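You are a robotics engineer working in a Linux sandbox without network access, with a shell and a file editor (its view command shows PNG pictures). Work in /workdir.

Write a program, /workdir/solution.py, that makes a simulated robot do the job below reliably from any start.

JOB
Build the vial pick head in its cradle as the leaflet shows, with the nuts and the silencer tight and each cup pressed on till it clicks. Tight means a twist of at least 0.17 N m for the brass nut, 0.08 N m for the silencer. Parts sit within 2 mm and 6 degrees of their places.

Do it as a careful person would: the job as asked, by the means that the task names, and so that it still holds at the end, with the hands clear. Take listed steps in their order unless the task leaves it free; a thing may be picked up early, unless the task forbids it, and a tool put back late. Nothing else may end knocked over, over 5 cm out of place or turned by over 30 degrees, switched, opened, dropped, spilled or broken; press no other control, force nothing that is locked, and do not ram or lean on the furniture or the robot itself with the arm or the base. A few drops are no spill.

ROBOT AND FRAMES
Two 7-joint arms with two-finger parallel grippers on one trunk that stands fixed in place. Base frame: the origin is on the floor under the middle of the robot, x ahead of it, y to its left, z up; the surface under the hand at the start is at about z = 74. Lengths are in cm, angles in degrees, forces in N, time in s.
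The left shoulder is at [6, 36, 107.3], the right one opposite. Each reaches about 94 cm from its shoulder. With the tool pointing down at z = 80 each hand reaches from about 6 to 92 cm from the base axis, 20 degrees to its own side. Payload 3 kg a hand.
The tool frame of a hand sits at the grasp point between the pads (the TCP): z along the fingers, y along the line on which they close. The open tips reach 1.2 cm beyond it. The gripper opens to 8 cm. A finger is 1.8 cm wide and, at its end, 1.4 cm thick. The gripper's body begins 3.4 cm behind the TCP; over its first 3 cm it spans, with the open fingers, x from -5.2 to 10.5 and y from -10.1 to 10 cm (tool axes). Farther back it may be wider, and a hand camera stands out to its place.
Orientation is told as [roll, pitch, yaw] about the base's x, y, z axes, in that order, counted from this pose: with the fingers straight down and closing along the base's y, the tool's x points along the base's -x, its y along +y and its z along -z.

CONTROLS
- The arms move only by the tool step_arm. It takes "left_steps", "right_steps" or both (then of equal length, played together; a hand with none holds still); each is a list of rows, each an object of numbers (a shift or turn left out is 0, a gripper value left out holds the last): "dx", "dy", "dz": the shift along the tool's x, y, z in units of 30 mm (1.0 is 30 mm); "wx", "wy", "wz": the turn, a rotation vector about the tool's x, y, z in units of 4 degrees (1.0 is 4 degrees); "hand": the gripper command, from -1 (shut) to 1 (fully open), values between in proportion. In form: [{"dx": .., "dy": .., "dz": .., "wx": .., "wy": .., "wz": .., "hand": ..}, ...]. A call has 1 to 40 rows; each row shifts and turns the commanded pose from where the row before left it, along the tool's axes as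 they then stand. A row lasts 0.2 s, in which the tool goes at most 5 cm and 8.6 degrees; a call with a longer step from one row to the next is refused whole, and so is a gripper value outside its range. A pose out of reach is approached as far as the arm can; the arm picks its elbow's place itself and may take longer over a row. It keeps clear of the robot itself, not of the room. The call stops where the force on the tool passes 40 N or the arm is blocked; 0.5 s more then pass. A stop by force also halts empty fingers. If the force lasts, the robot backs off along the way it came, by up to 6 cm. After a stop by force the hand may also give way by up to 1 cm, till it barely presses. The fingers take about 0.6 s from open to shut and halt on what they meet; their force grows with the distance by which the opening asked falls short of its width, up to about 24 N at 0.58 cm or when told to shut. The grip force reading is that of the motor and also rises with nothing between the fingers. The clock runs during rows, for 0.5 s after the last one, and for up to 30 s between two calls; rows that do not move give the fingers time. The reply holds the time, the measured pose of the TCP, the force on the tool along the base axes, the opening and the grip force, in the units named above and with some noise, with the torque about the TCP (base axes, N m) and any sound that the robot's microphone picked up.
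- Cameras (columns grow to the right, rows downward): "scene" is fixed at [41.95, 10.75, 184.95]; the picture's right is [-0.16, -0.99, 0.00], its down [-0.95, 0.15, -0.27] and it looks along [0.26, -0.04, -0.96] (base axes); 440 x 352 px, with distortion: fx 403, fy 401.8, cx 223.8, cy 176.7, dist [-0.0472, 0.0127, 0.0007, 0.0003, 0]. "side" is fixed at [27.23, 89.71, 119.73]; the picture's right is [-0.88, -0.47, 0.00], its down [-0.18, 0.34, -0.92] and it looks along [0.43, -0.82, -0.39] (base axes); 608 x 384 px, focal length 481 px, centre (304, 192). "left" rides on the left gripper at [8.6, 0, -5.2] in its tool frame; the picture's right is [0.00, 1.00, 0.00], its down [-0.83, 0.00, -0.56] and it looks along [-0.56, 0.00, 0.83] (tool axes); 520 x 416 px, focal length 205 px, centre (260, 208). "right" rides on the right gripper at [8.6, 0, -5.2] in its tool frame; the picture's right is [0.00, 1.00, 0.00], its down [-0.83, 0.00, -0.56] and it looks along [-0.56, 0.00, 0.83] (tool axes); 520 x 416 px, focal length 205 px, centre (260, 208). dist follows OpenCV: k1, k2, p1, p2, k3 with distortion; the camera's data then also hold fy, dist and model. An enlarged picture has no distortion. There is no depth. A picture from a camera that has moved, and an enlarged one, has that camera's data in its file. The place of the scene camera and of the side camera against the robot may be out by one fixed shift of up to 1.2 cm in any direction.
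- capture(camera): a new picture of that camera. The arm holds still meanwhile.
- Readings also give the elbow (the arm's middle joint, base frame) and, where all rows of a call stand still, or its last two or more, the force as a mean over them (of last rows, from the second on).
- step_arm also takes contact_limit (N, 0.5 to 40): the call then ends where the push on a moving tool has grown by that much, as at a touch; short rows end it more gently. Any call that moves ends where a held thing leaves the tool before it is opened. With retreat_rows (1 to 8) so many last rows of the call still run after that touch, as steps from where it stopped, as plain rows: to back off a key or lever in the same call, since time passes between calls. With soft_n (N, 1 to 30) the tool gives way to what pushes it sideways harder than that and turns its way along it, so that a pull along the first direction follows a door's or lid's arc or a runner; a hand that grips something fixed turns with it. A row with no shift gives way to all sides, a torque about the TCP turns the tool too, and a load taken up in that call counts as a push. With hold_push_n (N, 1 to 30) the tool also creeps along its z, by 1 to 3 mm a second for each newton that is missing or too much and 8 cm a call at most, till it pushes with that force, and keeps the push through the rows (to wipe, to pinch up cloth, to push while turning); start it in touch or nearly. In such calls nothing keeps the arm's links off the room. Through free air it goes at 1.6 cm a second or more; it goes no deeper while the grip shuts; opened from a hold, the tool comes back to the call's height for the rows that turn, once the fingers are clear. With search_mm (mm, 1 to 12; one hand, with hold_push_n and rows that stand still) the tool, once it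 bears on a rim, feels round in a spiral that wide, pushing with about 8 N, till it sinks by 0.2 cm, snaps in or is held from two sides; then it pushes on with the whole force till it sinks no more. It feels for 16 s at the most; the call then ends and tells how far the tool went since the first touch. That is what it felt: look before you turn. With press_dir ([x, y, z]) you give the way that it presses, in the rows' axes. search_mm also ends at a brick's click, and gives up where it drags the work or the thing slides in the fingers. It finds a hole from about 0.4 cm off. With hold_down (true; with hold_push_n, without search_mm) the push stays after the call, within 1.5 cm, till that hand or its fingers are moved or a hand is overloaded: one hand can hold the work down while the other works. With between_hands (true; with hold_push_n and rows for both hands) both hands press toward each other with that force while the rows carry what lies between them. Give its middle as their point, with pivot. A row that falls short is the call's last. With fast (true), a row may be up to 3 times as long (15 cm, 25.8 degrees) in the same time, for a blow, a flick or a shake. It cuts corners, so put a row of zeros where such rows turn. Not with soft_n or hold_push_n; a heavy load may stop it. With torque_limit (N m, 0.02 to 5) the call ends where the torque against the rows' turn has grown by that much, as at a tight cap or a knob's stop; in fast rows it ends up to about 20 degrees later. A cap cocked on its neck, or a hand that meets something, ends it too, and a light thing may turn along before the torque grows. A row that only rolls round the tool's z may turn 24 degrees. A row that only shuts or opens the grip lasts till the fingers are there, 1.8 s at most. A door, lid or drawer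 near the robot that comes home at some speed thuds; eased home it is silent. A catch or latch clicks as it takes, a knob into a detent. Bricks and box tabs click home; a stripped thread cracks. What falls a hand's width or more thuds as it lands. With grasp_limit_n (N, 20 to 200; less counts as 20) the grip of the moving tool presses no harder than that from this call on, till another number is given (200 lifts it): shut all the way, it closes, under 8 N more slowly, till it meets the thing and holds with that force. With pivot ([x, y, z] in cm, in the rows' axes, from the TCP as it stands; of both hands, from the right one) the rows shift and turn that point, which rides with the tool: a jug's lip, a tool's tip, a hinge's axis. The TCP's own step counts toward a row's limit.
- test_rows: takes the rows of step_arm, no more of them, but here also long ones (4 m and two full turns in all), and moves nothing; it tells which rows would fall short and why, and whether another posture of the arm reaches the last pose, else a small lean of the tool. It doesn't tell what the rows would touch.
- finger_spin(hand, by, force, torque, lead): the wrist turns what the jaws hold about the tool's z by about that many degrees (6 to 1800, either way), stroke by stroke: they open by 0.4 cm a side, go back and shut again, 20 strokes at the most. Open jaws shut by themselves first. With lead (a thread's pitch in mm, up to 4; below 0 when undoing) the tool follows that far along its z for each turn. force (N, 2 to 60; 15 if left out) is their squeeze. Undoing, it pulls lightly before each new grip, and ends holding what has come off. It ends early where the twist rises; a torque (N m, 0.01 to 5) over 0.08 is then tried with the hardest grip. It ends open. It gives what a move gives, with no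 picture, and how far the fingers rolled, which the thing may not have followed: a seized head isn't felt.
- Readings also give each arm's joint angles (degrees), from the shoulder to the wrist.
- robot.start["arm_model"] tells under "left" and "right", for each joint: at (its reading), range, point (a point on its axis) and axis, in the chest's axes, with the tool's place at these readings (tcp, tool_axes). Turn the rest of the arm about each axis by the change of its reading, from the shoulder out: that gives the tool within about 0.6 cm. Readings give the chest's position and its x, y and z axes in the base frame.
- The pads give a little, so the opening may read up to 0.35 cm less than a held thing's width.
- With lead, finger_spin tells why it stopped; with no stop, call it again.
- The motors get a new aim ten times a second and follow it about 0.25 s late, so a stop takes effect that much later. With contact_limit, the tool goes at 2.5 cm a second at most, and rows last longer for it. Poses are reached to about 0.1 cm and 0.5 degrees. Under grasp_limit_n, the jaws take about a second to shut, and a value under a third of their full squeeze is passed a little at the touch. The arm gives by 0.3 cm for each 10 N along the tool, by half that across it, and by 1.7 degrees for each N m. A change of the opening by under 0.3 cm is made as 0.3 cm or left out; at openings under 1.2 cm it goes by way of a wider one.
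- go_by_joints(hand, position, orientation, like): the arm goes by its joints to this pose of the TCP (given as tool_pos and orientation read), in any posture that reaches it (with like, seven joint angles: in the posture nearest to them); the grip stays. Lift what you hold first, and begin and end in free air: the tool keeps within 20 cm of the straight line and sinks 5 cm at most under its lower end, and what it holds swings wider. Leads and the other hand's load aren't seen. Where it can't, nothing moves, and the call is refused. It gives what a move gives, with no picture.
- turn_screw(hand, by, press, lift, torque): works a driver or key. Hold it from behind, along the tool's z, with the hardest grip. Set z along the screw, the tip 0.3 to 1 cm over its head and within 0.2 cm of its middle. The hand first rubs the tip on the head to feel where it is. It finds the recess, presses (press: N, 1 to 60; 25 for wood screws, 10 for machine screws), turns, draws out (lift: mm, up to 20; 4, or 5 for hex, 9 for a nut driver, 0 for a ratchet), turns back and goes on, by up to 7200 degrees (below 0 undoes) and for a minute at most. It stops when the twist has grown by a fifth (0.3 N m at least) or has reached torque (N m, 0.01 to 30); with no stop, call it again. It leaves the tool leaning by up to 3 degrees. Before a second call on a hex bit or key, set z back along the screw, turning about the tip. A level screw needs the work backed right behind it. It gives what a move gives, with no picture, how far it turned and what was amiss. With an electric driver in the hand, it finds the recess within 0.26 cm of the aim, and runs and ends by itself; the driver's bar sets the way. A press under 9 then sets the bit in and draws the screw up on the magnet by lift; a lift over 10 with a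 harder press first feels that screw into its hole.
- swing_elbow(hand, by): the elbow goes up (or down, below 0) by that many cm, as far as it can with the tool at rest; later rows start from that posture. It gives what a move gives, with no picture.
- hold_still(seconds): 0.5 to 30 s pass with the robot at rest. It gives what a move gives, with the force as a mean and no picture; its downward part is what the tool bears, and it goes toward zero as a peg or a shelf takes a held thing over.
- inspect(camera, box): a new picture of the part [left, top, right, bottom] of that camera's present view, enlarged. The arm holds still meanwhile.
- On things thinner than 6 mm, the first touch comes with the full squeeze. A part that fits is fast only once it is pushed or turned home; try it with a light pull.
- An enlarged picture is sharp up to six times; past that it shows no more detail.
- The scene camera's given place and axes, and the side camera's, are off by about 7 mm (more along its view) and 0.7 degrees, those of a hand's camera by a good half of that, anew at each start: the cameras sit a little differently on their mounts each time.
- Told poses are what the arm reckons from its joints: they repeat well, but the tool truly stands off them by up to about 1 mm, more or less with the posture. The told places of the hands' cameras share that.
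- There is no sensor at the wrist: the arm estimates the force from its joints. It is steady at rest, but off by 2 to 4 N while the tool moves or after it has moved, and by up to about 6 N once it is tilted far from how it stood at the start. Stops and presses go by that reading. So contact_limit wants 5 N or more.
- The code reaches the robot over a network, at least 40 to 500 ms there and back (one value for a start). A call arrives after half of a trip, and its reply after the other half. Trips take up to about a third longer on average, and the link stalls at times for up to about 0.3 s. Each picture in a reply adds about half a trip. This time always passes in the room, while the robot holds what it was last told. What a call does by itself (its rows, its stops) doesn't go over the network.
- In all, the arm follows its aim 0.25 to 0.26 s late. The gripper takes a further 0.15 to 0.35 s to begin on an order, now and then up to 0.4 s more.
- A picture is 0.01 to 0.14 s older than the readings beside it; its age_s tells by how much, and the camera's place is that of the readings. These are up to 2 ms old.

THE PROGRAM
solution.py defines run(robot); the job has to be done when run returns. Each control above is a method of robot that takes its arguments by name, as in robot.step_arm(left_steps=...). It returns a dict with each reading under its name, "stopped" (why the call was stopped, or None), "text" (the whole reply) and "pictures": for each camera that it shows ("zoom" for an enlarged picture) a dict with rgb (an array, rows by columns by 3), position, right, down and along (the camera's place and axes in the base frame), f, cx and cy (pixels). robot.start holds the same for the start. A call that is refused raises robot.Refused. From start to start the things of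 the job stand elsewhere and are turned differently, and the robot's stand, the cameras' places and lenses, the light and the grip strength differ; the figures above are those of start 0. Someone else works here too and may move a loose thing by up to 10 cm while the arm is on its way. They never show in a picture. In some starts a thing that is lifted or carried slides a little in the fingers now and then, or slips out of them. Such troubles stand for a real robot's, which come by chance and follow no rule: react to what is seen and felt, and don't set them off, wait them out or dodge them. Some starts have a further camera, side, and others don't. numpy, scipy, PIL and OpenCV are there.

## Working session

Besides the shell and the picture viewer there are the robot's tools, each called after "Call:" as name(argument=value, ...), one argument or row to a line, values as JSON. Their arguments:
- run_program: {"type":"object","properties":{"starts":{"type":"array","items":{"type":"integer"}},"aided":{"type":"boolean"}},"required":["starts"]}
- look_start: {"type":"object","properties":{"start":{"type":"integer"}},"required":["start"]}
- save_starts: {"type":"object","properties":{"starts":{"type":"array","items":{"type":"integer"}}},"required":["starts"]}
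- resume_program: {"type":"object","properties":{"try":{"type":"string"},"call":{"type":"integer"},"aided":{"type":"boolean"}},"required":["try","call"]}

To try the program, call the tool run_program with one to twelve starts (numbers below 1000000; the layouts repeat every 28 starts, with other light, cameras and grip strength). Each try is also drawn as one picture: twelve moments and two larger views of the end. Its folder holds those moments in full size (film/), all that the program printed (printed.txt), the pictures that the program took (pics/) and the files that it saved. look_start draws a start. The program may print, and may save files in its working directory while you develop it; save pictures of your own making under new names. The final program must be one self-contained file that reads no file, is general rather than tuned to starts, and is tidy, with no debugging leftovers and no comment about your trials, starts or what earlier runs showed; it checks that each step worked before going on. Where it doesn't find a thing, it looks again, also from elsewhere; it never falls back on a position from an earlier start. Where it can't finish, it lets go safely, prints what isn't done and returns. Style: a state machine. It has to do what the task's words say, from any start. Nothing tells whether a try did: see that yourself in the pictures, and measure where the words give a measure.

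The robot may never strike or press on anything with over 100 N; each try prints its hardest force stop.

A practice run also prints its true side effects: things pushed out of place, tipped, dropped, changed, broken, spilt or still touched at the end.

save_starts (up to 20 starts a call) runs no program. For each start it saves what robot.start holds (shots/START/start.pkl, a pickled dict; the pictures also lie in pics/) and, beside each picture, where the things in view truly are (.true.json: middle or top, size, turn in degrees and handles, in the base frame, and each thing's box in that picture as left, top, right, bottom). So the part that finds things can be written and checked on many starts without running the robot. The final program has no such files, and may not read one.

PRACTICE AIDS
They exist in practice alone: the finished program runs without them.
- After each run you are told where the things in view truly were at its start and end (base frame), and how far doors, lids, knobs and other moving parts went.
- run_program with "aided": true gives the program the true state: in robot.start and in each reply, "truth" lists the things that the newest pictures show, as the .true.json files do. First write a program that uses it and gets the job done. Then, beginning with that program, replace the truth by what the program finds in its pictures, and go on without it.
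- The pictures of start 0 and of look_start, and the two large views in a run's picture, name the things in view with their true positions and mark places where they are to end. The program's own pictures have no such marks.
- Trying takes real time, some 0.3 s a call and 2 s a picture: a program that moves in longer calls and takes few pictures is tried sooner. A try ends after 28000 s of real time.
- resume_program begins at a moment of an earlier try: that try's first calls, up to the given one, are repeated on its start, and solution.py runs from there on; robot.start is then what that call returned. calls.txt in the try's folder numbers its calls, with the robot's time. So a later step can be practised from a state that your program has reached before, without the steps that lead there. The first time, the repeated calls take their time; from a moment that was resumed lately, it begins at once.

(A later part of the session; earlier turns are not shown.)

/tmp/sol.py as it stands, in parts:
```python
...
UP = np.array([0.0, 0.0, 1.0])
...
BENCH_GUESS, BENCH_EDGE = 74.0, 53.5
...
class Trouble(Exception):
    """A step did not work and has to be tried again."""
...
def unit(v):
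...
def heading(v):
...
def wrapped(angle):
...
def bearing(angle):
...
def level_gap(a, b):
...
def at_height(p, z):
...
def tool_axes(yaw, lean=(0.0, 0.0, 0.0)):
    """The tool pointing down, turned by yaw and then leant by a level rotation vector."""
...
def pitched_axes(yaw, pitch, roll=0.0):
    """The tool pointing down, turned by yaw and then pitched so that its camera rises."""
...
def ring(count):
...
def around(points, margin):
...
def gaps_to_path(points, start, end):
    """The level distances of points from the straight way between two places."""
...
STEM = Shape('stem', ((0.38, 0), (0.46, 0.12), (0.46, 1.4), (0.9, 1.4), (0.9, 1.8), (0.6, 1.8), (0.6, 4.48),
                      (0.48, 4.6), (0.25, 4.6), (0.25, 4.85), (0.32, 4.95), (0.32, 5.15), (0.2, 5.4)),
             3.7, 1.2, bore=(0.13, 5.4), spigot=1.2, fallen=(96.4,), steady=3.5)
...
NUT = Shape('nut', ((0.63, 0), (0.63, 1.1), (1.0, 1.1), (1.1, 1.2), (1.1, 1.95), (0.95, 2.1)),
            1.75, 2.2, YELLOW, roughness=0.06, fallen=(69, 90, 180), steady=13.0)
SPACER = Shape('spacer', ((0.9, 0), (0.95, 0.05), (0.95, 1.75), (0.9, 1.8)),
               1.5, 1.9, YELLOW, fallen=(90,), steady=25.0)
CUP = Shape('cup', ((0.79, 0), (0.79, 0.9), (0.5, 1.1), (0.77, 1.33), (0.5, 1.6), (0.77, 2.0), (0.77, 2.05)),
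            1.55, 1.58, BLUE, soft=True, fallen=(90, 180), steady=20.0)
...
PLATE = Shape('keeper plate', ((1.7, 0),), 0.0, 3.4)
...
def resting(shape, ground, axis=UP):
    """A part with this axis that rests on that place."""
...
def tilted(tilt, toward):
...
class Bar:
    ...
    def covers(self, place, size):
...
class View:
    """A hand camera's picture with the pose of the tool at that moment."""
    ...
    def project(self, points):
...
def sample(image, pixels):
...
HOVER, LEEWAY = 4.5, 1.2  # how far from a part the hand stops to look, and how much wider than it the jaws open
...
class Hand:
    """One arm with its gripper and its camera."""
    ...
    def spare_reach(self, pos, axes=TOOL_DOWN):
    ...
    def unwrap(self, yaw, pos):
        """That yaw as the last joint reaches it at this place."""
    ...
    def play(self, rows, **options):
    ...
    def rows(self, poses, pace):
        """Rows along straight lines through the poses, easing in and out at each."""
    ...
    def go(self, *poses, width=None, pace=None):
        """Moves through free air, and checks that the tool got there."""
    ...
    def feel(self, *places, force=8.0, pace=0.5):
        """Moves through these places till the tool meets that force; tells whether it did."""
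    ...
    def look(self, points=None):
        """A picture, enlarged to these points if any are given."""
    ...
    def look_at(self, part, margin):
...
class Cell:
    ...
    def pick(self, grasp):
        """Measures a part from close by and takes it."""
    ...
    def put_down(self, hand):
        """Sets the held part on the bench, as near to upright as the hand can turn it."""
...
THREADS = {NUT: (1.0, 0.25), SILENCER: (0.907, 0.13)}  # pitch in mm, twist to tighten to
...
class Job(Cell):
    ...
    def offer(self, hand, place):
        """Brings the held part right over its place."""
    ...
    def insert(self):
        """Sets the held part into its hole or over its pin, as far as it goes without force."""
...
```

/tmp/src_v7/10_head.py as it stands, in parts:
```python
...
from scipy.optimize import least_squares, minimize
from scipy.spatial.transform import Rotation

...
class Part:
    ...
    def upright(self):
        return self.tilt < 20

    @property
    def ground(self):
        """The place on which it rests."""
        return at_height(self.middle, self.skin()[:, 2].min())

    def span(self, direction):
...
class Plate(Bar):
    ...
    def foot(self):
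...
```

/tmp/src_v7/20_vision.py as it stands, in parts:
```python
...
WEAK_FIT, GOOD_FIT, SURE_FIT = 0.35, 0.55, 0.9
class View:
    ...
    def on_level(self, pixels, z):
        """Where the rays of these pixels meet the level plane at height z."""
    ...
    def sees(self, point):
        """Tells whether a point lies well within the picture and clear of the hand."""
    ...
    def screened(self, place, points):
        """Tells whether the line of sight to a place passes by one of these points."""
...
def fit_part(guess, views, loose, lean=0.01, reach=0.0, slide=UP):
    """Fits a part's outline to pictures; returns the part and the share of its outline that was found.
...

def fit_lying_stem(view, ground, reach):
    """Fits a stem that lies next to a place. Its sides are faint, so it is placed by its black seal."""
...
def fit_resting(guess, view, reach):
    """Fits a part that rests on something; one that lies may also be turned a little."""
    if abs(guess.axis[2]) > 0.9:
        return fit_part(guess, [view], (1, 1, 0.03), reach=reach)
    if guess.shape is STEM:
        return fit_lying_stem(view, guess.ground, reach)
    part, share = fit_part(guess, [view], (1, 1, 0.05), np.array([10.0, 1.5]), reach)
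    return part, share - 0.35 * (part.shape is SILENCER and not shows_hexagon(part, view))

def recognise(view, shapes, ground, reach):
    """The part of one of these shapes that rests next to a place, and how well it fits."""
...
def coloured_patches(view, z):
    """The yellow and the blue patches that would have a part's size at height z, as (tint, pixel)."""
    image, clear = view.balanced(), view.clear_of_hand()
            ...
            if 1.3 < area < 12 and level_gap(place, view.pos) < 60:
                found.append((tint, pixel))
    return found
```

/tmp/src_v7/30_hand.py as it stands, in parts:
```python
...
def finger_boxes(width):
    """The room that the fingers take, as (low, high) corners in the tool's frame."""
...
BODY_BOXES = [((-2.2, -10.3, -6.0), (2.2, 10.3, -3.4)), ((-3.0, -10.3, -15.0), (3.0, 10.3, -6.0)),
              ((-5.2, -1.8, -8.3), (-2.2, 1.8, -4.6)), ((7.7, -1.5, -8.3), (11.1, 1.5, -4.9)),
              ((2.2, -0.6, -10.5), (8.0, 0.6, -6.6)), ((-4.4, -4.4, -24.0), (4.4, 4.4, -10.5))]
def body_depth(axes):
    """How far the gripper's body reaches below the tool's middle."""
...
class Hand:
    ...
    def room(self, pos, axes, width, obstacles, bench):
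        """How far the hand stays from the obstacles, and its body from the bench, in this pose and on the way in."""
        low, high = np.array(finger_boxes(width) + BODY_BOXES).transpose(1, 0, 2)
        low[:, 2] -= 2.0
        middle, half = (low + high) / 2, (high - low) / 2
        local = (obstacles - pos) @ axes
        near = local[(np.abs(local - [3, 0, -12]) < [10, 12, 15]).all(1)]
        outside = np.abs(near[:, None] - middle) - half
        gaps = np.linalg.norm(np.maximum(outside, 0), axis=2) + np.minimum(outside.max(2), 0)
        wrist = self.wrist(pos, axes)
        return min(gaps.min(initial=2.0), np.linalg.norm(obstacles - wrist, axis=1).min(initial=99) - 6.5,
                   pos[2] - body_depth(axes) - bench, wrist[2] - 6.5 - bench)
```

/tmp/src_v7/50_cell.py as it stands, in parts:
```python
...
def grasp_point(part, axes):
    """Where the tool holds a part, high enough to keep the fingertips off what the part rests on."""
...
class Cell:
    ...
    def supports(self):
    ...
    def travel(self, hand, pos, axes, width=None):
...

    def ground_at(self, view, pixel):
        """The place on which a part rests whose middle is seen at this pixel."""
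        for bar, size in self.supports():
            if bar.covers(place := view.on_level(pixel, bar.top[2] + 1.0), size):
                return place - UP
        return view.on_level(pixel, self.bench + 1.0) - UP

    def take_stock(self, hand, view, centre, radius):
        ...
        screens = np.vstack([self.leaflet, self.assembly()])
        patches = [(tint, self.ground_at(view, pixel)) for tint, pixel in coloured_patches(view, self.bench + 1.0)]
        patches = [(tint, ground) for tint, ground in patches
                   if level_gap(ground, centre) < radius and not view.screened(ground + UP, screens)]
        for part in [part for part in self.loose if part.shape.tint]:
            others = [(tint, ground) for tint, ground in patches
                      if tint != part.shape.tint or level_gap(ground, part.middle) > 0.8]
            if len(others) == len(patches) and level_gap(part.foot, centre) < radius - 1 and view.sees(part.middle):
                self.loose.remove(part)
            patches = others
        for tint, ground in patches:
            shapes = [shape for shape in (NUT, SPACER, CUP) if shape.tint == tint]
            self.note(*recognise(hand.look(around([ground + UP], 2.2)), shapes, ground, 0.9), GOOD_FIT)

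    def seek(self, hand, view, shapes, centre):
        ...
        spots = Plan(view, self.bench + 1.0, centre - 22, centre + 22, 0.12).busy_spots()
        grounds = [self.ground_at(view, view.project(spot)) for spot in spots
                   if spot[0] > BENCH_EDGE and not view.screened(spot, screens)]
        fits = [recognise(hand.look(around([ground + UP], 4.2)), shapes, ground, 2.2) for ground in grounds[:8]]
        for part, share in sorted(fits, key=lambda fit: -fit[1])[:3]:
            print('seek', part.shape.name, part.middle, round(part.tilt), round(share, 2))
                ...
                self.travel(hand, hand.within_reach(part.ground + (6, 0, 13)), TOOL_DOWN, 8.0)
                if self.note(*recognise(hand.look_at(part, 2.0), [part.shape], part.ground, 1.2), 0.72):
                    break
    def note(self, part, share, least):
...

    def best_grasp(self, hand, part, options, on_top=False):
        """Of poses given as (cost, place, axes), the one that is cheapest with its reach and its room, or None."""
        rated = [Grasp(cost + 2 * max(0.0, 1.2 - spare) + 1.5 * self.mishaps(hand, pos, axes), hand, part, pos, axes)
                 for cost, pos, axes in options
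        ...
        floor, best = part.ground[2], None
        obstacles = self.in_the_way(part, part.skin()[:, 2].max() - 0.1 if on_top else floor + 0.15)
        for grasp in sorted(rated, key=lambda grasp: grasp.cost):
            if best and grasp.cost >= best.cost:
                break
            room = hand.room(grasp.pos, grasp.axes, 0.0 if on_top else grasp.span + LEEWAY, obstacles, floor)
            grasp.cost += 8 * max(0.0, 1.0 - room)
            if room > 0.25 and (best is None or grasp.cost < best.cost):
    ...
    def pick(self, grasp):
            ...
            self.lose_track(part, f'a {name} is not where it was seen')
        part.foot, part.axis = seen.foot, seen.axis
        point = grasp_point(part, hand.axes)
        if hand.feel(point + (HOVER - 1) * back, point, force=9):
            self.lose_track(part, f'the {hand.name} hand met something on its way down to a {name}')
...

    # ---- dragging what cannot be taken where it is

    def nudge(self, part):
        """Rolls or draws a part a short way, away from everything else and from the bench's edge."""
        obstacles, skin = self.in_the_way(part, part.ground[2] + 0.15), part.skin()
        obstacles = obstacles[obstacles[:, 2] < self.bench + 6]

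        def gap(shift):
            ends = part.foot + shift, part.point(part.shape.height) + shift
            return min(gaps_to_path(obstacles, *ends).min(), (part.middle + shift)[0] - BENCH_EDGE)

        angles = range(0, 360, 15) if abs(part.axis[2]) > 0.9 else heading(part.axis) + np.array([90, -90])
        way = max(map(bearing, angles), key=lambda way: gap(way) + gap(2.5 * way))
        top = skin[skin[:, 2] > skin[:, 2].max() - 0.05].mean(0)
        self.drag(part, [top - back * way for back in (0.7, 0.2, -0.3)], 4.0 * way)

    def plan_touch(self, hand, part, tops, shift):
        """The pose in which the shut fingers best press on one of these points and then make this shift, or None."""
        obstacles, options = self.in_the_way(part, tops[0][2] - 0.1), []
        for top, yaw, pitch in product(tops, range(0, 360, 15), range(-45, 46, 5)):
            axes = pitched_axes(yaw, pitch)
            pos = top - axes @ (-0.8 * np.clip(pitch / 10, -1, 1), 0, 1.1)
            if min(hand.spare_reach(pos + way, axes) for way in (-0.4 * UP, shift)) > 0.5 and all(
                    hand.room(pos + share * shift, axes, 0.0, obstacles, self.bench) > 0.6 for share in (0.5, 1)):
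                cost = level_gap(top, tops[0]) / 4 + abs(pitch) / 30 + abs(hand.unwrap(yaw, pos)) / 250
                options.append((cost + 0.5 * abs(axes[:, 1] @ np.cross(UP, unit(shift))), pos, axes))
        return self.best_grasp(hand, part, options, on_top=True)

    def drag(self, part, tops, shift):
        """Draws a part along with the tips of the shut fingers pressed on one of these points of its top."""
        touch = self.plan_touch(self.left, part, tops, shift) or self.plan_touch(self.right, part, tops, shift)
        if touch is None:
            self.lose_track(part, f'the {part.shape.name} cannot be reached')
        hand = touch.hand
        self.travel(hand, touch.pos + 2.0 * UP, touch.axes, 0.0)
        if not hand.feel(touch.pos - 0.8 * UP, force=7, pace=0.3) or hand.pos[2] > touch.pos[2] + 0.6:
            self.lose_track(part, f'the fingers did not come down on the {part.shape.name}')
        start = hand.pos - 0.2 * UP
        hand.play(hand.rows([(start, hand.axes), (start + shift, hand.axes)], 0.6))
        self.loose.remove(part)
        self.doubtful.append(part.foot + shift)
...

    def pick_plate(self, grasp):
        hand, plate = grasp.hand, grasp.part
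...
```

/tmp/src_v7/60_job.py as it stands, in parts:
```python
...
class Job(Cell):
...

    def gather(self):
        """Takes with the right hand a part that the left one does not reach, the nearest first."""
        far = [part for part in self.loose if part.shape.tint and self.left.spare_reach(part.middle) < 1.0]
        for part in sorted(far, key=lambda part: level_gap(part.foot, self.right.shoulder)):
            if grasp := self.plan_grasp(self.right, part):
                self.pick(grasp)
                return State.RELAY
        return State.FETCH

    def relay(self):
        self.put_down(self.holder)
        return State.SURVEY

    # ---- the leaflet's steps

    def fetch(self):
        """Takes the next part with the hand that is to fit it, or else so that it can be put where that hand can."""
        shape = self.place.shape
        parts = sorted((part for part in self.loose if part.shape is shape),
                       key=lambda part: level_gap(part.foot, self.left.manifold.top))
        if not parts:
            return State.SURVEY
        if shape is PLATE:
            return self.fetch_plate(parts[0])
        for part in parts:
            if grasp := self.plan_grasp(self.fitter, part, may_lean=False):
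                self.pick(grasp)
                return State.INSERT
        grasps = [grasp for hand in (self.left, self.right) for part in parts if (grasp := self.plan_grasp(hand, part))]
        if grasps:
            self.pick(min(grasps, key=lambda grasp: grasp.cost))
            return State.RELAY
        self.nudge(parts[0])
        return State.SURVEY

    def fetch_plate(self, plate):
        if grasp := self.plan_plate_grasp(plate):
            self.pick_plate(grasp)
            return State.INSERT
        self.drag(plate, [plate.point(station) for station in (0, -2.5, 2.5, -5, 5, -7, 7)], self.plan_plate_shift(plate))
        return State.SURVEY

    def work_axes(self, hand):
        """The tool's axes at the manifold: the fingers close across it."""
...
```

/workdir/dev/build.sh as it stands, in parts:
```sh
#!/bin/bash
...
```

View /workdir/dev/m.png

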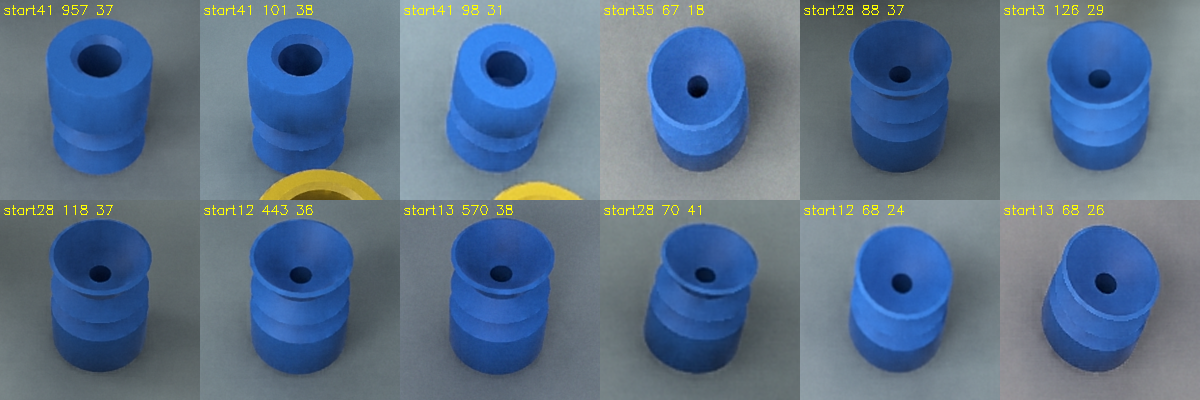

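```bash
cd /workdir/dev; cat > /tmp/t6.py <<'EOF'
import sys; sys.path.insert(0,'/workdir/dev')
from rp import *
S=src()
R=pickle.load(open('/tmp/cups.pkl','rb')); out=[]
for r in R:
    v=S.View.__new__(S.View); v.__dict__.update(r[6])
    q=[]
    for top in (r[7]+S.UP*(2.05-0.08), r[8]-0.08*S.UP):
        inner,outer=(np.median(S.sample(v.rgb[...,2],v.project(top+rad*S.ring(24)))) for rad in (0.23,0.58))
        q.append(round(float(inner/outer),2))
    out.append((*q,r[0][4:],r[1],r[2]))
out.sort(); print(out[:16]); print(sorted(out,key=lambda o:o[1])[7:13], out[-3:])
EOF
python3 /tmp/t6.py
```

```text
[(0.38, 0.36, 'start41', 1023, 37), (0.38, 0.39, 'start41', 98, 31), (0.39, 0.37, 'start41', 101, 38), (0.39, 0.37, 'start41', 1056, 37), (0.4, 0.38, 'start41', 957, 37), (0.4, 0.39, 'start41', 858, 37), (0.4, 0.39, 'start41', 925, 37), (0.41, 0.39, 'start41', 890, 37), (0.41, 0.39, 'start41', 990, 37), (0.86, 0.86, 'start12', 100, 40), (0.86, 0.86, 'start28', 118, 37), (0.88, 0.88, 'start13', 88, 38), (0.88, 0.88, 'start35', 116, 38), (0.88, 0.88, 'start41', 160, 38), (0.88, 0.89, 'start35', 102, 38), (0.88, 0.9, 'start35', 130, 38)]
[(0.41, 0.39, 'start41', 890, 37), (0.41, 0.39, 'start41', 990, 37), (0.86, 0.86, 'start12', 100, 40), (0.86, 0.86, 'start28', 118, 37), (0.89, 0.86, 'start12', 113, 40), (0.89, 0.87, 'start3', 87, 39)] [(1.02, 1.03, 'start3', 493, 37), (1.04, 1.03, 'start3', 512, 36), (1.06, 1.08, 'start3', 126, 29)]
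```

```bash
cd /workdir/dev; cat > /tmp/e3.py <<'EOF'
from ed import sub
s=open('/workdir/dev/src/50_cell.py').read()
a=s.index("    # ---- dragging what cannot be taken where it is"); b=s.index("    def pick_plate(self, grasp):")
new='''    # ---- dragging what cannot be taken where it is

    def free_shifts(self, part, ends, radius, angles):
        """The level shifts that keep a part, which lies between two ends, clear of everything; short ones first."""
        obstacles = self.in_the_way(part, part.ground[2] + 0.15)
        obstacles = obstacles[obstacles[:, 2] < part.ground[2] + 2.0]

        def gap(shift):
            return min(gaps_to_path(obstacles, *(ends + shift)).min(), (ends + shift)[:, 0].min() - BENCH_EDGE) - radius

        least, ways = min(1.0, gap(0.0) - 0.05), [bearing(angle) for angle in angles]
        for length in np.arange(1.0, 25.0):
            ways = [way for way in ways if gap(length * way) > least]
            yield from (length * way for way in ways if length > 1 and gap(length * way) > 1.2)

    def plan_touch(self, part, tops, shift):
        """The pose in which the shut fingers best press on one of these points and then make this shift, or None."""
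        for hand in (self.left, self.right):
            options = []
            for top, yaw, pitch in product(tops, range(0, 360, 15), range(-45, 46, 5)):
                axes = pitched_axes(yaw, pitch)
                pos = top - axes @ (-0.8 * np.clip(pitch / 10, -1, 1), 0, 1.1)
                if min(hand.spare_reach(pos + way, axes) for way in (-0.4 * UP, shift)) > 0.5:
                    cost = level_gap(top, tops[0]) / 4 + abs(pitch) / 30 + abs(hand.unwrap(yaw, pos)) / 250
                    options.append((cost + 0.5 * abs(axes[:, 1] @ np.cross(UP, unit(shift))), pos, axes))
            if touch := self.best_grasp(hand, part, options, shift):
                return touch
        return None

    def plan_nudge(self, part):
        """A touch and a shift toward the nearest place where a part can be taken. One that lies may have to roll."""
        standing, skin = abs(part.axis[2]) > 0.9, part.skin()
        top = skin[skin[:, 2] > skin[:, 2].max() - 0.05].mean(0)
        angles = range(0, 360, 20) if standing else heading(part.axis) + np.arange(0, 360, 90)
        angles = sorted(angles, key=lambda angle: abs(wrapped(angle - 180)))
        ends, barred = np.array([part.foot, part.point(part.shape.height)]), set()
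        for shift in self.free_shifts(part, ends, 0.5, angles):
            way, ground = unit(shift), part.ground + shift
            there = resting(part.shape, at_height(ground, self.floor_at(ground)), part.axis)
            if round(heading(way)) in barred or not any(self.plan_grasp(h, there) for h in (self.left, self.right)):
                continue
            rolls = not standing and abs(way @ part.axis) < 0.5
            tops = [top - back * way for back in ((0.7, 0.2, -0.3) if rolls else (0.0, 0.4, -0.4))]
            shift = 4.0 * way if rolls else shift + 0.7 * way
            if touch := self.plan_touch(part, tops, shift):
                return touch, shift
            barred.add(round(heading(way)))
        return None, None

    def drag(self, part, touch, shift):
        """Draws a part along with the tips of the shut fingers pressed on its top."""
        self.doubtful.append(part.foot)
        if touch is None:
            raise Trouble(f'the {part.shape.name} cannot be reached')
        hand = touch.hand
        self.travel(hand, touch.pos + 2.0 * UP, touch.axes, 0.0)
        if not hand.feel(touch.pos - 0.8 * UP, force=7, pace=0.3) or hand.pos[2] > touch.pos[2] + 0.6:
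            raise Trouble(f'the fingers did not come down on the {part.shape.name}')
        start = hand.pos - 0.2 * UP
        hand.play(hand.rows([(start, hand.axes), (start + shift, hand.axes)], 0.6))
        self.doubtful[-1] = part.foot + shift
        hand.go((hand.pos + 3 * UP, hand.axes))

    # ---- the keeper plate

    def plan_plate_grasp(self, plate, shift=0.0):
        """The upright grasp of the plate by its middle, or None."""
        hand, pos = self.left, plate.top + shift + 0.35 * UP
        options = [(1.0 - way * plate.along @ hand.manifold.along, pos, tool_axes(heading(way * plate.along)))
                   for way in (1, -1)]
        return self.best_grasp(hand, plate, options) if hand.spare_reach(pos) > 0.8 else None

    def plan_plate_drag(self, plate):
        """A touch and a shift toward the nearest place where the plate can be taken."""
        angles = heading(self.left.shoulder - plate.top) + np.array(sorted(range(-80, 81, 10), key=abs))
        for shift in self.free_shifts(plate, np.array([plate.point(-9), plate.point(9)]), 2.2, angles):
            if self.left.spare_reach(plate.top + shift) > 2.0 and self.plan_plate_grasp(plate, shift):
                return self.plan_touch(plate, [plate.point(s) for s in (0, -2.5, 2.5, -5, 5, -7, 7)], shift), shift
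        return None, None

'''
open('/workdir/dev/src/50_cell.py','w').write(s[:a]+new+s[b:])
sub('50_cell.py',
('''    def ground_at(self, view, pixel):
        """The place on which a part rests whose middle is seen at this pixel."""
        for bar, size in self.supports():
            if bar.covers(place := view.on_level(pixel, bar.top[2] + 1.0), size):
                return place - UP
        return view.on_level(pixel, self.bench + 1.0) - UP
''','''    def floor_at(self, place):
        return max((bar.top[2] for bar, size in self.supports() if bar.covers(place, size)), default=self.bench)

    def identify(self, view, shapes, place, reach):
        """The part of one of these shapes that is seen next to a place, on whatever bears it, and how well it fits."""
        pixel = view.project(place)
        grounds = [ground for bar, size in self.supports()
                   if bar.covers(ground := view.on_level(pixel, bar.top[2] + 1.0) - UP, size + 2 * reach)]
        fits = [recognise(view, shapes, ground, reach)
                for ground in grounds + [view.on_level(pixel, self.bench + 1.0) - UP]]
        return max(fits, key=lambda fit: fit[1] - 0.3 * abs(fit[0].ground[2] - self.floor_at(fit[0].ground)))
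'''),
('''        patches = [(tint, self.ground_at(view, pixel)) for tint, pixel in coloured_patches(view, self.bench + 1.0)]
        patches = [(tint, ground) for tint, ground in patches
                   if level_gap(ground, centre) < radius and not view.screened(ground + UP, screens)]
        for part in [part for part in self.loose if part.shape.tint]:
            others = [(tint, ground) for tint, ground in patches
                      if tint != part.shape.tint or level_gap(ground, part.middle) > 0.8]
            if len(others) == len(patches) and level_gap(part.foot, centre) < radius - 1 and view.sees(part.middle):
                self.loose.remove(part)
            patches = others
        for tint, ground in patches:
            shapes = [shape for shape in (NUT, SPACER, CUP) if shape.tint == tint]
            self.note(*recognise(hand.look(around([ground + UP], 2.2)), shapes, ground, 0.9), GOOD_FIT)
''','''        patches = [(tint, spot) for tint, spot in coloured_patches(view, self.bench + 1.0)
                   if level_gap(spot, centre) < radius and not view.screened(spot, screens)]
        for part in [part for part in self.loose if part.shape.tint]:
            expected = view.on_level(view.project(part.middle), self.bench + 1.0)
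            others = [(tint, spot) for tint, spot in patches
                      if tint != part.shape.tint or level_gap(spot, expected) > 0.8]
            if len(others) == len(patches) and level_gap(expected, centre) < radius - 1 and view.sees(part.middle):
                self.loose.remove(part)
            patches = others
        for tint, spot in patches:
            shapes = [shape for shape in (NUT, SPACER, CUP) if shape.tint == tint]
            self.note(*self.identify(hand.look(around([spot], 2.2)), shapes, spot, 0.9), GOOD_FIT)
'''),
('''        grounds = [self.ground_at(view, view.project(spot)) for spot in spots
                   if spot[0] > BENCH_EDGE and not view.screened(spot, screens)]
        fits = [recognise(hand.look(around([ground + UP], 4.2)), shapes, ground, 2.2) for ground in grounds[:8]]
''','''        spots = [spot for spot in spots if spot[0] > BENCH_EDGE and not view.screened(spot, screens)]
        fits = [self.identify(hand.look(around([spot], 4.2)), shapes, spot, 2.2) for spot in spots[:8]]
'''),
('''recognise(hand.look_at(part, 2.0), [part.shape], part.ground, 1.2), 0.72)''','''self.identify(hand.look_at(part, 2.0), [part.shape], part.ground + UP, 1.6), 0.72)'''),
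('''    def best_grasp(self, hand, part, options, on_top=False):
        """Of poses given as (cost, place, axes), the one that is cheapest with its reach and its room, or None."""
''','''    def best_grasp(self, hand, part, options, drag=None):
        """Of poses given as (cost, place, axes), the one that is cheapest with its reach and its room, or None.

        With `drag` the shut fingers are to press on the part's top and then make that shift.
        """
'''),
('''        obstacles = self.in_the_way(part, part.skin()[:, 2].max() - 0.1 if on_top else floor + 0.15)
''','''        obstacles = self.in_the_way(part, floor + 0.15 if drag is None else part.skin()[:, 2].max() - 0.1)
'''),
('''            room = hand.room(grasp.pos, grasp.axes, 0.0 if on_top else grasp.span + LEEWAY, obstacles, floor)
''','''            room = hand.room(grasp.pos, grasp.axes, grasp.span + LEEWAY if drag is None else 0.0, obstacles, floor)
            if drag is not None and room > 0.25:
                way = np.linspace(grasp.pos, grasp.pos + drag, 6)
                room = min(hand.room(pos, grasp.axes, 0.0, obstacles, floor) for pos in way)
'''),
('''        part.foot, part.axis = seen.foot, seen.axis
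        point = grasp_point(part, hand.axes)
''','''        overturned, part.foot, part.axis = seen.upright != part.upright, seen.foot, seen.axis
        if overturned:
            raise Trouble(f'a {name} stands the other way up')
        point = grasp_point(part, hand.axes)
'''))
sub('20_vision.py',
('''def fit_lying_stem(view''','''def shows_bore(cup, view):
    """Tells whether the upper end of a standing cup is the one with the wide, dark bore."""
    top = cup.middle + (CUP.height / 2 - 0.08) * UP
    inner, outer = (np.median(sample(view.rgb[..., 2], view.project(top + r * ring(24)))) for r in (0.23, 0.58))
    return inner < 0.62 * outer


def fit_lying_stem(view'''),
('''    if abs(guess.axis[2]) > 0.9:
        return fit_part(guess, [view], (1, 1, 0.03), reach=reach)
''','''    if abs(guess.axis[2]) > 0.9:
        part, share = fit_part(guess, [view], (1, 1, 0.03), reach=reach)
        if part.shape is CUP and shows_bore(part, view) == part.upright:
            return fit_part(resting(CUP, part.ground, -part.axis), [view], (1, 1, 0.03))
        return part, share
'''),
('''would have a part's size at height z, as (tint, pixel)."""''','''would have a part's size at height z, as (tint, place)."""'''),
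("found.append((tint, pixel))","found.append((tint, place))"))
sub('60_job.py',
('''        """Takes with the right hand a part that the left one does not reach, the nearest first."""
        far = [part for part in self.loose if part.shape.tint and self.left.spare_reach(part.middle) < 1.0]
''','''        """Fetches the nuts that the left hand does not reach while nothing on the manifold is in the way."""
        far = [part for part in self.loose if part.shape is NUT and self.left.spare_reach(part.middle) < 1.0]
'''),
('''        self.nudge(parts[0])
''','''        self.loose.remove(parts[0])
        self.drag(parts[0], *self.plan_nudge(parts[0]))
'''),
('''        self.drag(plate, [plate.point(station) for station in (0, -2.5, 2.5, -5, 5, -7, 7)], self.plan_plate_shift(plate))
''','''        self.loose.remove(plate)
        self.drag(plate, *self.plan_plate_drag(plate))
'''))
EOF
PYTHONPATH=. python3 /tmp/e3.py && ./build.sh; grep -n "ground_at\|on_top" src/*
```

```text
2005 solution.py
```

```bash
cd /workdir/dev; cat > /tmp/e4.py <<'EOF'
from ed import sub
s=open('/workdir/dev/src/60_job.py').read()
a=s.index("    def gather(self):"); b=s.index("    def work_axes(self, hand):")
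new='''    def gather(self):
        """Brings the nuts within easy reach of the left hand while nothing on the manifold is in the way."""
        far = [part for part in self.loose if part.shape is NUT and not self.plan_grasp(self.left, part, False)]
        return self.bring(far) if far else State.FETCH

    def bring(self, parts):
        """Takes one of these parts to set it down in a better way, or else draws one to where it can be taken."""
        grasps = [grasp for hand in (self.left, self.right) for part in parts if (grasp := self.plan_grasp(hand, part))]
        if grasps:
            self.pick(min(grasps, key=lambda grasp: grasp.cost))
            return State.RELAY
        self.loose.remove(parts[0])
        self.drag(parts[0], *self.plan_nudge(parts[0]))
        return State.SURVEY

    def relay(self):
        self.put_down(self.holder)
        return State.SURVEY

    # ---- the leaflet's steps

    def fetch(self):
        """Takes the next part with the hand that is to fit it, if that hand can."""
        shape = self.place.shape
        parts = sorted((part for part in self.loose if part.shape is shape),
                       key=lambda part: level_gap(part.foot, self.left.manifold.top))
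        if not parts:
            return State.SURVEY
        if shape is PLATE:
            return self.fetch_plate(parts[0])
        for part in parts:
            if grasp := self.plan_grasp(self.fitter, part, may_lean=False):
                self.pick(grasp)
                return State.INSERT
        return self.bring(parts)

    def fetch_plate(self, plate):
        if grasp := self.plan_plate_grasp(plate):
            self.pick_plate(grasp)
            return State.INSERT
        self.loose.remove(plate)
        self.drag(plate, *self.plan_plate_drag(plate))
        return State.SURVEY

'''
open('/workdir/dev/src/60_job.py','w').write(s[:a]+new+s[b:])
EOF
PYTHONPATH=. python3 /tmp/e4.py && ./build.sh
cat > t_map.py <<'EOF'
"""feasibility map of recovery: G grasp at once, digit = nudges needed, X none"""
import sys,pickle,glob,time,os,io,contextlib
from rp import *
from multiprocessing import Pool
S=src('/workdir/dev/rec.py'); S.REC=type('R',(),{'n':0})()
RUN='031_start28'
f=open(f'/workdir/runs/{RUN}/rec.pkl','rb'); START=pickle.load(f)[2]
def cell(filled):
    rob=type('R',(),{})(); rob.start=dict(START); c=S.Job(rob)
    S.unsnap(c,pickle.load(open(sorted(glob.glob(f'/workdir/runs/{RUN}/snap_*_gather.pkl'),key=lambda f:int(f.split('_')[-2]))[0],'rb')))
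    c.filled=S.PLACES[:filled]
    for pl in c.filled: c.loose.remove(min((p for p in c.loose if p.shape is pl.shape),key=lambda p:S.level_gap(p.foot,c.left.manifold.top)))
    return c
def job(a):
    name,filled,x,y,seed=a; rng=np.random.default_rng(seed); c=cell(filled); sh=getattr(S,name)
    tilt=rng.choice(sh.fallen+((0,) if sh.height<3 else ()))
    g=np.array([x,y,0.0]); g[2]=c.floor_at(g); p=S.resting(sh,g,S.tilted(tilt,rng.uniform(0,360)))
    ob=c.obstacles(); ob=ob[ob[:,2]>g[2]+0.2]; ob=ob[ob[:,2]<g[2]+2.0]
    if S.gaps_to_path(ob,p.foot,p.point(sh.height)).min()<0.8: return '.',0
    t=time.time()
    for k in range(7):
        if any(c.plan_grasp(h,p) for h in (c.left,c.right)): return (str(k) if k else '-'),time.time()-t
        touch,shift=c.plan_nudge(p)
        if touch is None: return 'X',time.time()-t
        rolls=abs(p.axis[2])<0.9 and abs(S.unit(shift)@p.axis)<0.5
        g=p.ground+shift*(0.45 if rolls else 0.95); g[2]=c.floor_at(g); p=S.resting(sh,g,p.axis)
    return 'L',time.time()-t
if __name__=='__main__':
    name,filled=sys.argv[1],int(sys.argv[2])
    X=[float(v) for v in sys.argv[3].split(',')]; Y=np.arange(34,-16,-4.)
    R=Pool(2).map(job,[(name,filled,x,y,i*100+j) for i,x in enumerate(X) for j,y in enumerate(Y)],1)
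    print(name,filled,'y 34..-14; max time %.0f'%max(r[1] for r in R))
    for i,x in enumerate(X): print('%5.1f'%x,' '.join(r[0] for r in R[i*len(Y):(i+1)*len(Y)]))
EOF
timeout 570 python3 t_map.py STEM 3 55,60,65,68,70,72,73.5,81,83,85,88
```

```text
2005 solution.py
STEM 3 y 34..-14; max time 13
 55.0 - - - - - - - - - - - - -
 60.0 - - - - - - - - - - - . -
 65.0 . - - - - - - - - - . - .
 68.0 - - - - - - - - - - . - .
 70.0 - . - 1 1 . . . . 1 . - -
 72.0 - - . . . . . . . . . . -
 73.5 . . . . . . 2 . . . - . -
 81.0 - - . . . . . . . . 1 - -
 83.0 - . . . . . . . . . . 1 -
 85.0 . . . - - . . X . X 1 - -
 88.0 . . . - - 1 X X X X 1 - -
```

```bash
cd /workdir/dev; cat > /tmp/e5.py <<'EOF'
from ed import sub
sub('50_cell.py',
('''        obstacles = self.in_the_way(part, part.ground[2] + 0.15)
        obstacles = obstacles[obstacles[:, 2] < part.ground[2] + 2.0]
''','''        floor = max(map(self.floor_at, ends))
        obstacles = self.in_the_way(part, floor + 0.15)
        obstacles = obstacles[obstacles[:, 2] < floor + 2.0]
'''))
EOF
PYTHONPATH=. python3 /tmp/e5.py; sed -i 's/ob=ob\[ob\[:,2\]>g\[2\]+0.2\]/ob=ob[ob[:,2]>c.bench+0.6]/' t_map.py
timeout 280 python3 t_map.py STEM 3 68,70,72,73.5,81,83,85,88;  timeout 280 python3 t_map.py NUT 0 70,72,73.5,81,83,85,88
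```

```text
STEM 3 y 34..-14; max time 12
 68.0 . . - - - - - - - - - - -
 70.0 . . - 1 1 2 - 1 2 - 1 1 -
 72.0 . - . 1 . . 3 1 . - - . -
 73.5 . - . . . . . . . . - . -
 81.0 - - . . . . . . . . 2 - -
 83.0 . . - . - X X X X . 2 - -
 85.0 . . - 1 - X 1 X X X 1 - -
 88.0 . . . - 2 - - X X X 1 - -
```

```bash
cd /workdir/dev; timeout 280 python3 t_map.py CUP 16 68,70,72,73.5,81,83,85,88;  timeout 280 python3 t_map.py SILENCER 8 65,68,70,72,73.5,81,83,85,88
```

```text
SILENCER 8 y 34..-14; max time 95
 65.0 - - - - - - - - - - . 1 .
 68.0 . . - - - - - - - - - - -
 70.0 . - - 1 - - - - - - - - -
 72.0 . 1 - . - 2 - - - - - . -
 73.5 - - - . 1 . - 2 . . - . -
 81.0 - - - . 1 - 1 2 1 . 2 - -
 83.0 - - - 2 1 X 1 1 X 1 2 - -
 85.0 - - - - - X 1 X X 1 4 1 -
 88.0 - - - - - X 1 - 1 X 1 - -
```

```bash
cd /workdir/dev; cat > /tmp/t7.py <<'EOF'
import sys; sys.path.insert(0,'/workdir/dev')
from t_map import *
import cProfile,pstats
c=cell(16); g=np.array([84,10,74.05]); p=S.resting(S.CUP,g)
pr=cProfile.Profile(); pr.enable()
for h in (c.left,c.right):
    t=time.time(); r=c.plan_grasp(h,p); print(r and r.cost,time.time()-t)
t=time.time(); r=c.plan_touch(p,[p.point(2.05)]*3,np.array([0,-3.,0])); print(r and r.cost,time.time()-t)
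pr.disable(); pstats.Stats(pr).sort_stats('cumtime').print_stats(12)
print(len(c.obstacles()),len(c.leaflet))
EOF
python3 /tmp/t7.py | cut -c1-150 | grep -v '^$'
```

```text
None 5.247216463088989
None 1.3093171119689941
None 3.4916489124298096
         1597646 function calls in 10.046 seconds
   Ordered by: cumulative time
   List reduced from 159 to 12 due to restriction <12>
   ncalls  tottime  percall  cumtime  percall filename:lineno(function)
        4    0.196    0.049    6.709    1.677 /tmp/sol.py:1362(best_grasp)
        2    0.030    0.015    6.555    3.278 /tmp/sol.py:1384(plan_grasp)
      537    2.210    0.004    5.985    0.011 /tmp/sol.py:1034(room)
        1    0.064    0.064    3.492    3.492 /tmp/sol.py:1551(plan_touch)
     9042    2.459    0.000    2.459    0.000 {method 'reduce' of 'numpy.ufunc' objects}
     2376    0.023    0.000    2.116    0.001 /tmp/sol.py:1209(grasp_point)
     2380    0.019    0.000    1.582    0.001 /tmp/sol.py:214(ground)
     2454    0.165    0.000    1.543    0.001 /tmp/sol.py:230(skin)
      539    0.011    0.000    1.485    0.003 {method 'max' of 'numpy.ndarray' objects}
4694 1960
```

```bash
cd /workdir/dev; cat > /tmp/e6.py <<'EOF'
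from ed import sub
sub('10_head.py',
('''        return at_height(self.middle, self.skin()[:, 2].min())
''','''        rise, spread = self.axis[2], np.hypot(self.axis[0], self.axis[1])
        return at_height(self.middle, self.foot[2] + min(z * rise - r * spread for r, z in self.shape.profile))
'''))
sub('30_hand.py',
('''        low, high = np.array(finger_boxes(width) + BODY_BOXES).transpose(1, 0, 2)
        low[:, 2] -= 2.0
        middle, half = (low + high) / 2, (high - low) / 2
        local = (obstacles - pos) @ axes
        near = local[(np.abs(local - [3, 0, -12]) < [10, 12, 15]).all(1)]
        outside = np.abs(near[:, None] - middle) - half
        gaps = np.linalg.norm(np.maximum(outside, 0), axis=2) + np.minimum(outside.max(2), 0)
        wrist = self.wrist(pos, axes)
        return min(gaps.min(initial=2.0), np.linalg.norm(obstacles - wrist, axis=1).min(initial=99) - 6.5,
                   pos[2] - body_depth(axes) - bench, wrist[2] - 6.5 - bench)
''','''        wrist, local = self.wrist(pos, axes), axes.T @ (obstacles - pos).T
        room = min(2.0, pos[2] - body_depth(axes) - bench, wrist[2] - 6.5 - bench,
                   cdist([wrist], obstacles).min(initial=99) - 6.5)
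        for low, high in np.array(BODY_BOXES + finger_boxes(width))[..., None]:
            if room > 0:
                room = min(room, np.maximum(low - 2.0 * UP[:, None] - local, local - high).max(0).min(initial=2.0))
        return room
'''))
sub('10_head.py',("from scipy.spatial.transform","from scipy.spatial.distance import cdist\nfrom scipy.spatial.transform"))
EOF
PYTHONPATH=. python3 /tmp/e6.py; python3 /tmp/t7.py | cut -c1-150 | grep -v '^$'
```

```text
None 1.199831485748291
None 0.48475122451782227
None 0.8630249500274658
         969742 function calls in 2.546 seconds
   Ordered by: cumulative time
   List reduced from 172 to 12 due to restriction <12>
   ncalls  tottime  percall  cumtime  percall filename:lineno(function)
        2    0.018    0.009    1.683    0.842 /tmp/sol.py:1383(plan_grasp)
        4    0.014    0.004    1.113    0.278 /tmp/sol.py:1361(best_grasp)
        1    0.046    0.046    0.863    0.863 /tmp/sol.py:1550(plan_touch)
      537    0.168    0.000    0.682    0.001 /tmp/sol.py:1036(room)
    10017    0.023    0.000    0.639    0.000 {built-in method builtins.min}
     2376    0.016    0.000    0.524    0.000 /tmp/sol.py:1208(grasp_point)
     5112    0.046    0.000    0.474    0.000 /tmp/sol.py:96(pitched_axes)
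     3060    0.051    0.000    0.468    0.000 /tmp/sol.py:80(angle_between)
     2378    0.004    0.000    0.396    0.000 /tmp/sol.py:211(upright)
     2378    0.003    0.000    0.392    0.000 /tmp/sol.py:207(tilt)
      537    0.003    0.000    0.390    0.001 /tmp/sol.py:791(body_depth)
4694 1960
```

```bash
cd /workdir/dev; cat > /tmp/e7.py <<'EOF'
from ed import sub
sub('30_hand.py',
('''            if room > 0:
                room = min(room, np.maximum(low - 2.0 * UP[:, None] - local, local - high).max(0).min(initial=2.0))
''','''            if room > 0:
                beyond = local - np.clip(local, low - 2.0 * UP[:, None], high)
                room = min(room, np.sqrt((beyond ** 2).sum(0).min(initial=4.0)))
'''))
sub('10_head.py',("        return self.tilt < 20\n","        return self.axis[2] > 0.94\n"))
sub('50_cell.py',
('''        ends, barred = np.array([part.foot, part.point(part.shape.height)]), set()
        for shift in self.free_shifts(part, ends, 0.5, angles):
            way, ground = unit(shift), part.ground + shift
            there = resting(part.shape, at_height(ground, self.floor_at(ground)), part.axis)
            if round(heading(way)) in barred or not any(self.plan_grasp(h, there) for h in (self.left, self.right)):
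                continue
            rolls = not standing and abs(way @ part.axis) < 0.5
            tops = [top - back * way for back in ((0.7, 0.2, -0.3) if rolls else (0.0, 0.4, -0.4))]
            shift = 4.0 * way if rolls else shift + 0.7 * way
            if touch := self.plan_touch(part, tops, shift):
                return touch, shift
            barred.add(round(heading(way)))
        return None, None
''','''        for shift in self.free_shifts(part, np.array([part.foot, part.point(part.shape.height)]), 0.5, angles):
            way, ground = unit(shift), part.ground + shift
            there = resting(part.shape, at_height(ground, self.floor_at(ground)), part.axis)
            rolls = not standing and abs(way @ part.axis) < 0.5
            tops = [top - back * way for back in ((0.7, 0.2, -0.3) if rolls else (0.0, 0.4, -0.4))]
            stroke = 4.0 * way if rolls else shift + 0.7 * way
            touch = self.plan_touch(part, tops, stroke)
            if touch and any(self.plan_grasp(hand, there) for hand in (self.left, self.right)):
                return touch, stroke
        return None, None
'''),
('''        for length in np.arange(1.0, 25.0):
            ways = [way for way in ways if gap(length * way) > least]
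            yield from (length * way for way in ways if length > 1 and gap(length * way) > 1.2)
''','''        for length in range(1, 25):
            ways = [way for way in ways if gap(length * way) > least]
            if length in lengths:
                yield from (length * way for way in ways if gap(length * way) > 1.2)
'''),
("def free_shifts(self, part, ends, radius, angles):","def free_shifts(self, part, ends, radius, angles, lengths):"),
("""        for shift in self.free_shifts(part, np.array([part.foot, part.point(part.shape.height)]), 0.5, angles):
""","""        ends = np.array([part.foot, part.point(part.shape.height)])
        for shift in self.free_shifts(part, ends, 0.5, angles, (2, 4, 7, 11, 16)):
"""),
("range(0, 360, 20) if standing else heading(part.axis) + np.arange(0, 360, 90)\n        angles","range(0, 360, 30) if standing else heading(part.axis) + np.arange(0, 360, 90)\n        angles"),
("2.2, angles):","2.2, angles, range(2, 25)):"))
EOF
PYTHONPATH=. python3 /tmp/e7.py; timeout 280 python3 t_map.py NUT 0 70,72,73.5,81,83,85,88; timeout 280 python3 t_map.py CUP 16 68,70,72,73.5,81,83,85,88
```

```text
NUT 0 y 34..-14; max time 29
 70.0 . 1 - - - - 1 - - - - - -
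 72.0 . - - 1 1 1 1 1 1 - - . -
 73.5 . - 1 . 1 - - . 1 . . . -
 81.0 - - - . 2 X - X X . - - -
 83.0 - - - 1 - 1 - X X X 1 - -
 85.0 . - - - - - - 1 1 1 1 - -
 88.0 . . . - - 1 - - X X 4 - -
CUP 16 y 34..-14; max time 47
 68.0 . - - - - - - - - - - - -
 70.0 . . - - - - - - 1 - - - -
 72.0 . - - 2 - 1 1 1 - - - - -
 73.5 . - - . X 2 1 1 1 . - - -
 81.0 - - - . X X X X X . - - -
 83.0 - - - 1 1 1 X X X X 1 - -
 85.0 - - - - - X 1 X X X 1 - -
 88.0 - - - - - 2 - X X X 1 - -
```

```bash
cd /workdir/dev; cat > /tmp/e8.py <<'EOF'
s=open('/workdir/dev/src/50_cell.py').read()
a=s.index("    def plan_nudge(self, part):"); b=s.index("    def drag(self, part, touch, shift):")
new='''    def plan_nudge(self, part):
        """A touch and a stroke toward the nearest place where a part can be taken.

        A lying part rolls sideways half as far as the fingers go, and leaves them after about 2 cm.
        """
        skin, ends = part.skin(), np.array([part.foot, part.point(part.shape.height)])
        top, sideways = skin[skin[:, 2] > skin[:, 2].max() - 0.05].mean(0), np.cross(UP, part.axis)
        angles = sorted(heading(part.axis) + np.arange(0, 360, 30),
                        key=lambda angle: bearing(angle)[0] + 4 * abs(bearing(angle) @ sideways))
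        for shift in self.free_shifts(part, ends, 0.5, angles, (2, 4, 7, 11, 16)):
            ground, rolled = part.ground + shift, (shift @ sideways) * sideways
            there = resting(part.shape, at_height(ground, self.floor_at(ground)), part.axis)
            share = 2.0 / max(np.linalg.norm(rolled), 2.0)
            stroke = share * (shift + rolled + 0.4 * unit(shift))
            tops = [top - 0.35 * share * rolled + ahead * unit(shift) for ahead in (0.0, 0.5)]
            touch = self.plan_touch(part, tops, stroke)
            if touch and any(self.plan_grasp(hand, there) for hand in (self.left, self.right)):
                return touch, stroke
        return None, None

'''
open('/workdir/dev/src/50_cell.py','w').write(s[:a]+new+s[b:])
s=open('/workdir/dev/t_map.py').read()
s=s.replace("""        rolls=abs(p.axis[2])<0.9 and abs(S.unit(shift)@p.axis)<0.5
        g=p.ground+shift*(0.45 if rolls else 0.95)""","""        side=np.cross(S.UP,p.axis)
        g=p.ground+0.95*(shift-0.5*(shift@side)*side)""").replace("Y=np.arange(34,-16,-4.)","Y=np.arange(*[float(v) for v in (sys.argv[4] if len(sys.argv)>4 else '34,-16,-4').split(',')])").replace("'y 34..-14; max time %.0f'%","Y,'max time %.0f'%")
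open('/workdir/dev/t_map.py','w').write(s)
EOF
PYTHONPATH=. python3 /tmp/e8.py; timeout 280 python3 t_map.py NUT 0 81,83,85,88 22,-8,-4; timeout 290 python3 t_map.py CUP 16 81,83,85,88 22,-8,-4
```

```text
NUT 0 [22. 18. 14. 10.  6.  2. -2. -6.] max time 32
 81.0 . . - - X X . -
 83.0 - 2 2 1 1 3 1 1
 85.0 1 - 1 3 1 1 1 1
 88.0 - - - 2 - X X -
CUP 16 [22. 18. 14. 10.  6.  2. -2. -6.] max time 23
 81.0 . X X X X X . -
 83.0 1 X X X X X X 1
 85.0 1 1 2 X X X X 1
 88.0 - - - - 1 X X -
```

```bash
cd /workdir/dev; cat > dropper.py <<'EOF'

# ---- practice only: lets go of each part once, somewhere on its way
MAX_CALLS = 2600
PLACES[:] = [p for p in PLACES if p.shape not in THREADS] + [p for p in PLACES if p.shape in THREADS][1:]
_DROP = {'at': -1, 'rng': None, 'lost': set()}
_travel0 = Hand.travel
def _truth(job):
    return [(t['name'][:12], np.round(t['centre'], 1).tolist(), t.get('tilt')) for t in REC.truth or () if t.get('tilt', 0) > 5]
def _travel(self, pos, axes, over, width=None):
    job = globals().get('JOB')
    if not self.held or _DROP['at'] == len(job.filled) or level_gap(pos, self.pos) < 6:
        return _travel0(self, pos, axes, over, width)
    rng = _DROP['rng'] = _DROP['rng'] or np.random.default_rng(int(abs(self.mount[0]) * 1e6))
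    _DROP['at'] = len(job.filled); play0 = self.play
    def play(rows, **k):
        at = int(rng.integers(4, max(5, len(rows) - 5))); rows = [dict(r) for r in rows[:at + 3]]
        rows[at]['hand'] = (self.span + 0.7) / 4 - 1
        play0(rows); name = self.held.shape.name; play0([{'hand': -1.0}], grasp_limit_n=200)
        raise Trouble(f'DROP {name} {self.pos}')
    self.play = play
    try: return _travel0(self, pos, axes, over, width)
    finally: del self.play
Hand.travel = _travel
def _skip(self, why):
    place = self.place; print('SKIP', why, place.shape.name, place.station)
    if why == 'lost' and place.shape in (STEM, SPACER): _DROP['lost'].add(place.station)
    self.filled.append(place); self.seated, self.tightened, self.troubles, self.steps, self.failed_aims = None, False, 0, 0, []
_insert0, _step0, _missing0 = Job.insert, Job.step, Job.missing
def _insert(self):
    if self.place.shape not in THREADS: return _insert0(self)
    self.offer(self.fitter, self.place); self.put_down(self.fitter); _skip(self, 'ok')
    return State.FETCH if self.open_places else State.FINISH
def _step(self, state):
    if (self.troubles > 5 or self.steps > 50) and not self.holder and len(self.open_places) > 1:
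        _skip(self, 'lost'); state = State.FETCH
    while state is State.FETCH and self.place.shape in (SPACER, CUP) and self.place.station in _DROP['lost']:
        _skip(self, 'no stem')
    return _step0(self, state)
Job.insert, Job.step = _insert, _step
EOF
cd /workdir; cp -r dev/src /tmp/src_v8; dev/build.sh dev/rec.py dev/dropper.py dev/full.py; grep -n "x for x\|'tilt'" dev/fallen.py | head -3; python3 - <<'EOF'
import pickle
print(pickle.load(open('/workdir/runs/031_start28/rec.pkl','rb'))[2]['truth'][1])
EOF
```

```text
2127 solution.py
{'name': 'cup stem', 'centre': [61.9, 47.0, 77.1], 'size': [1.8, 1.8, 5.4], 'yaw': -61.0, 'tilt': 0, 'foot_top_z': [74.4, 79.8]}
```

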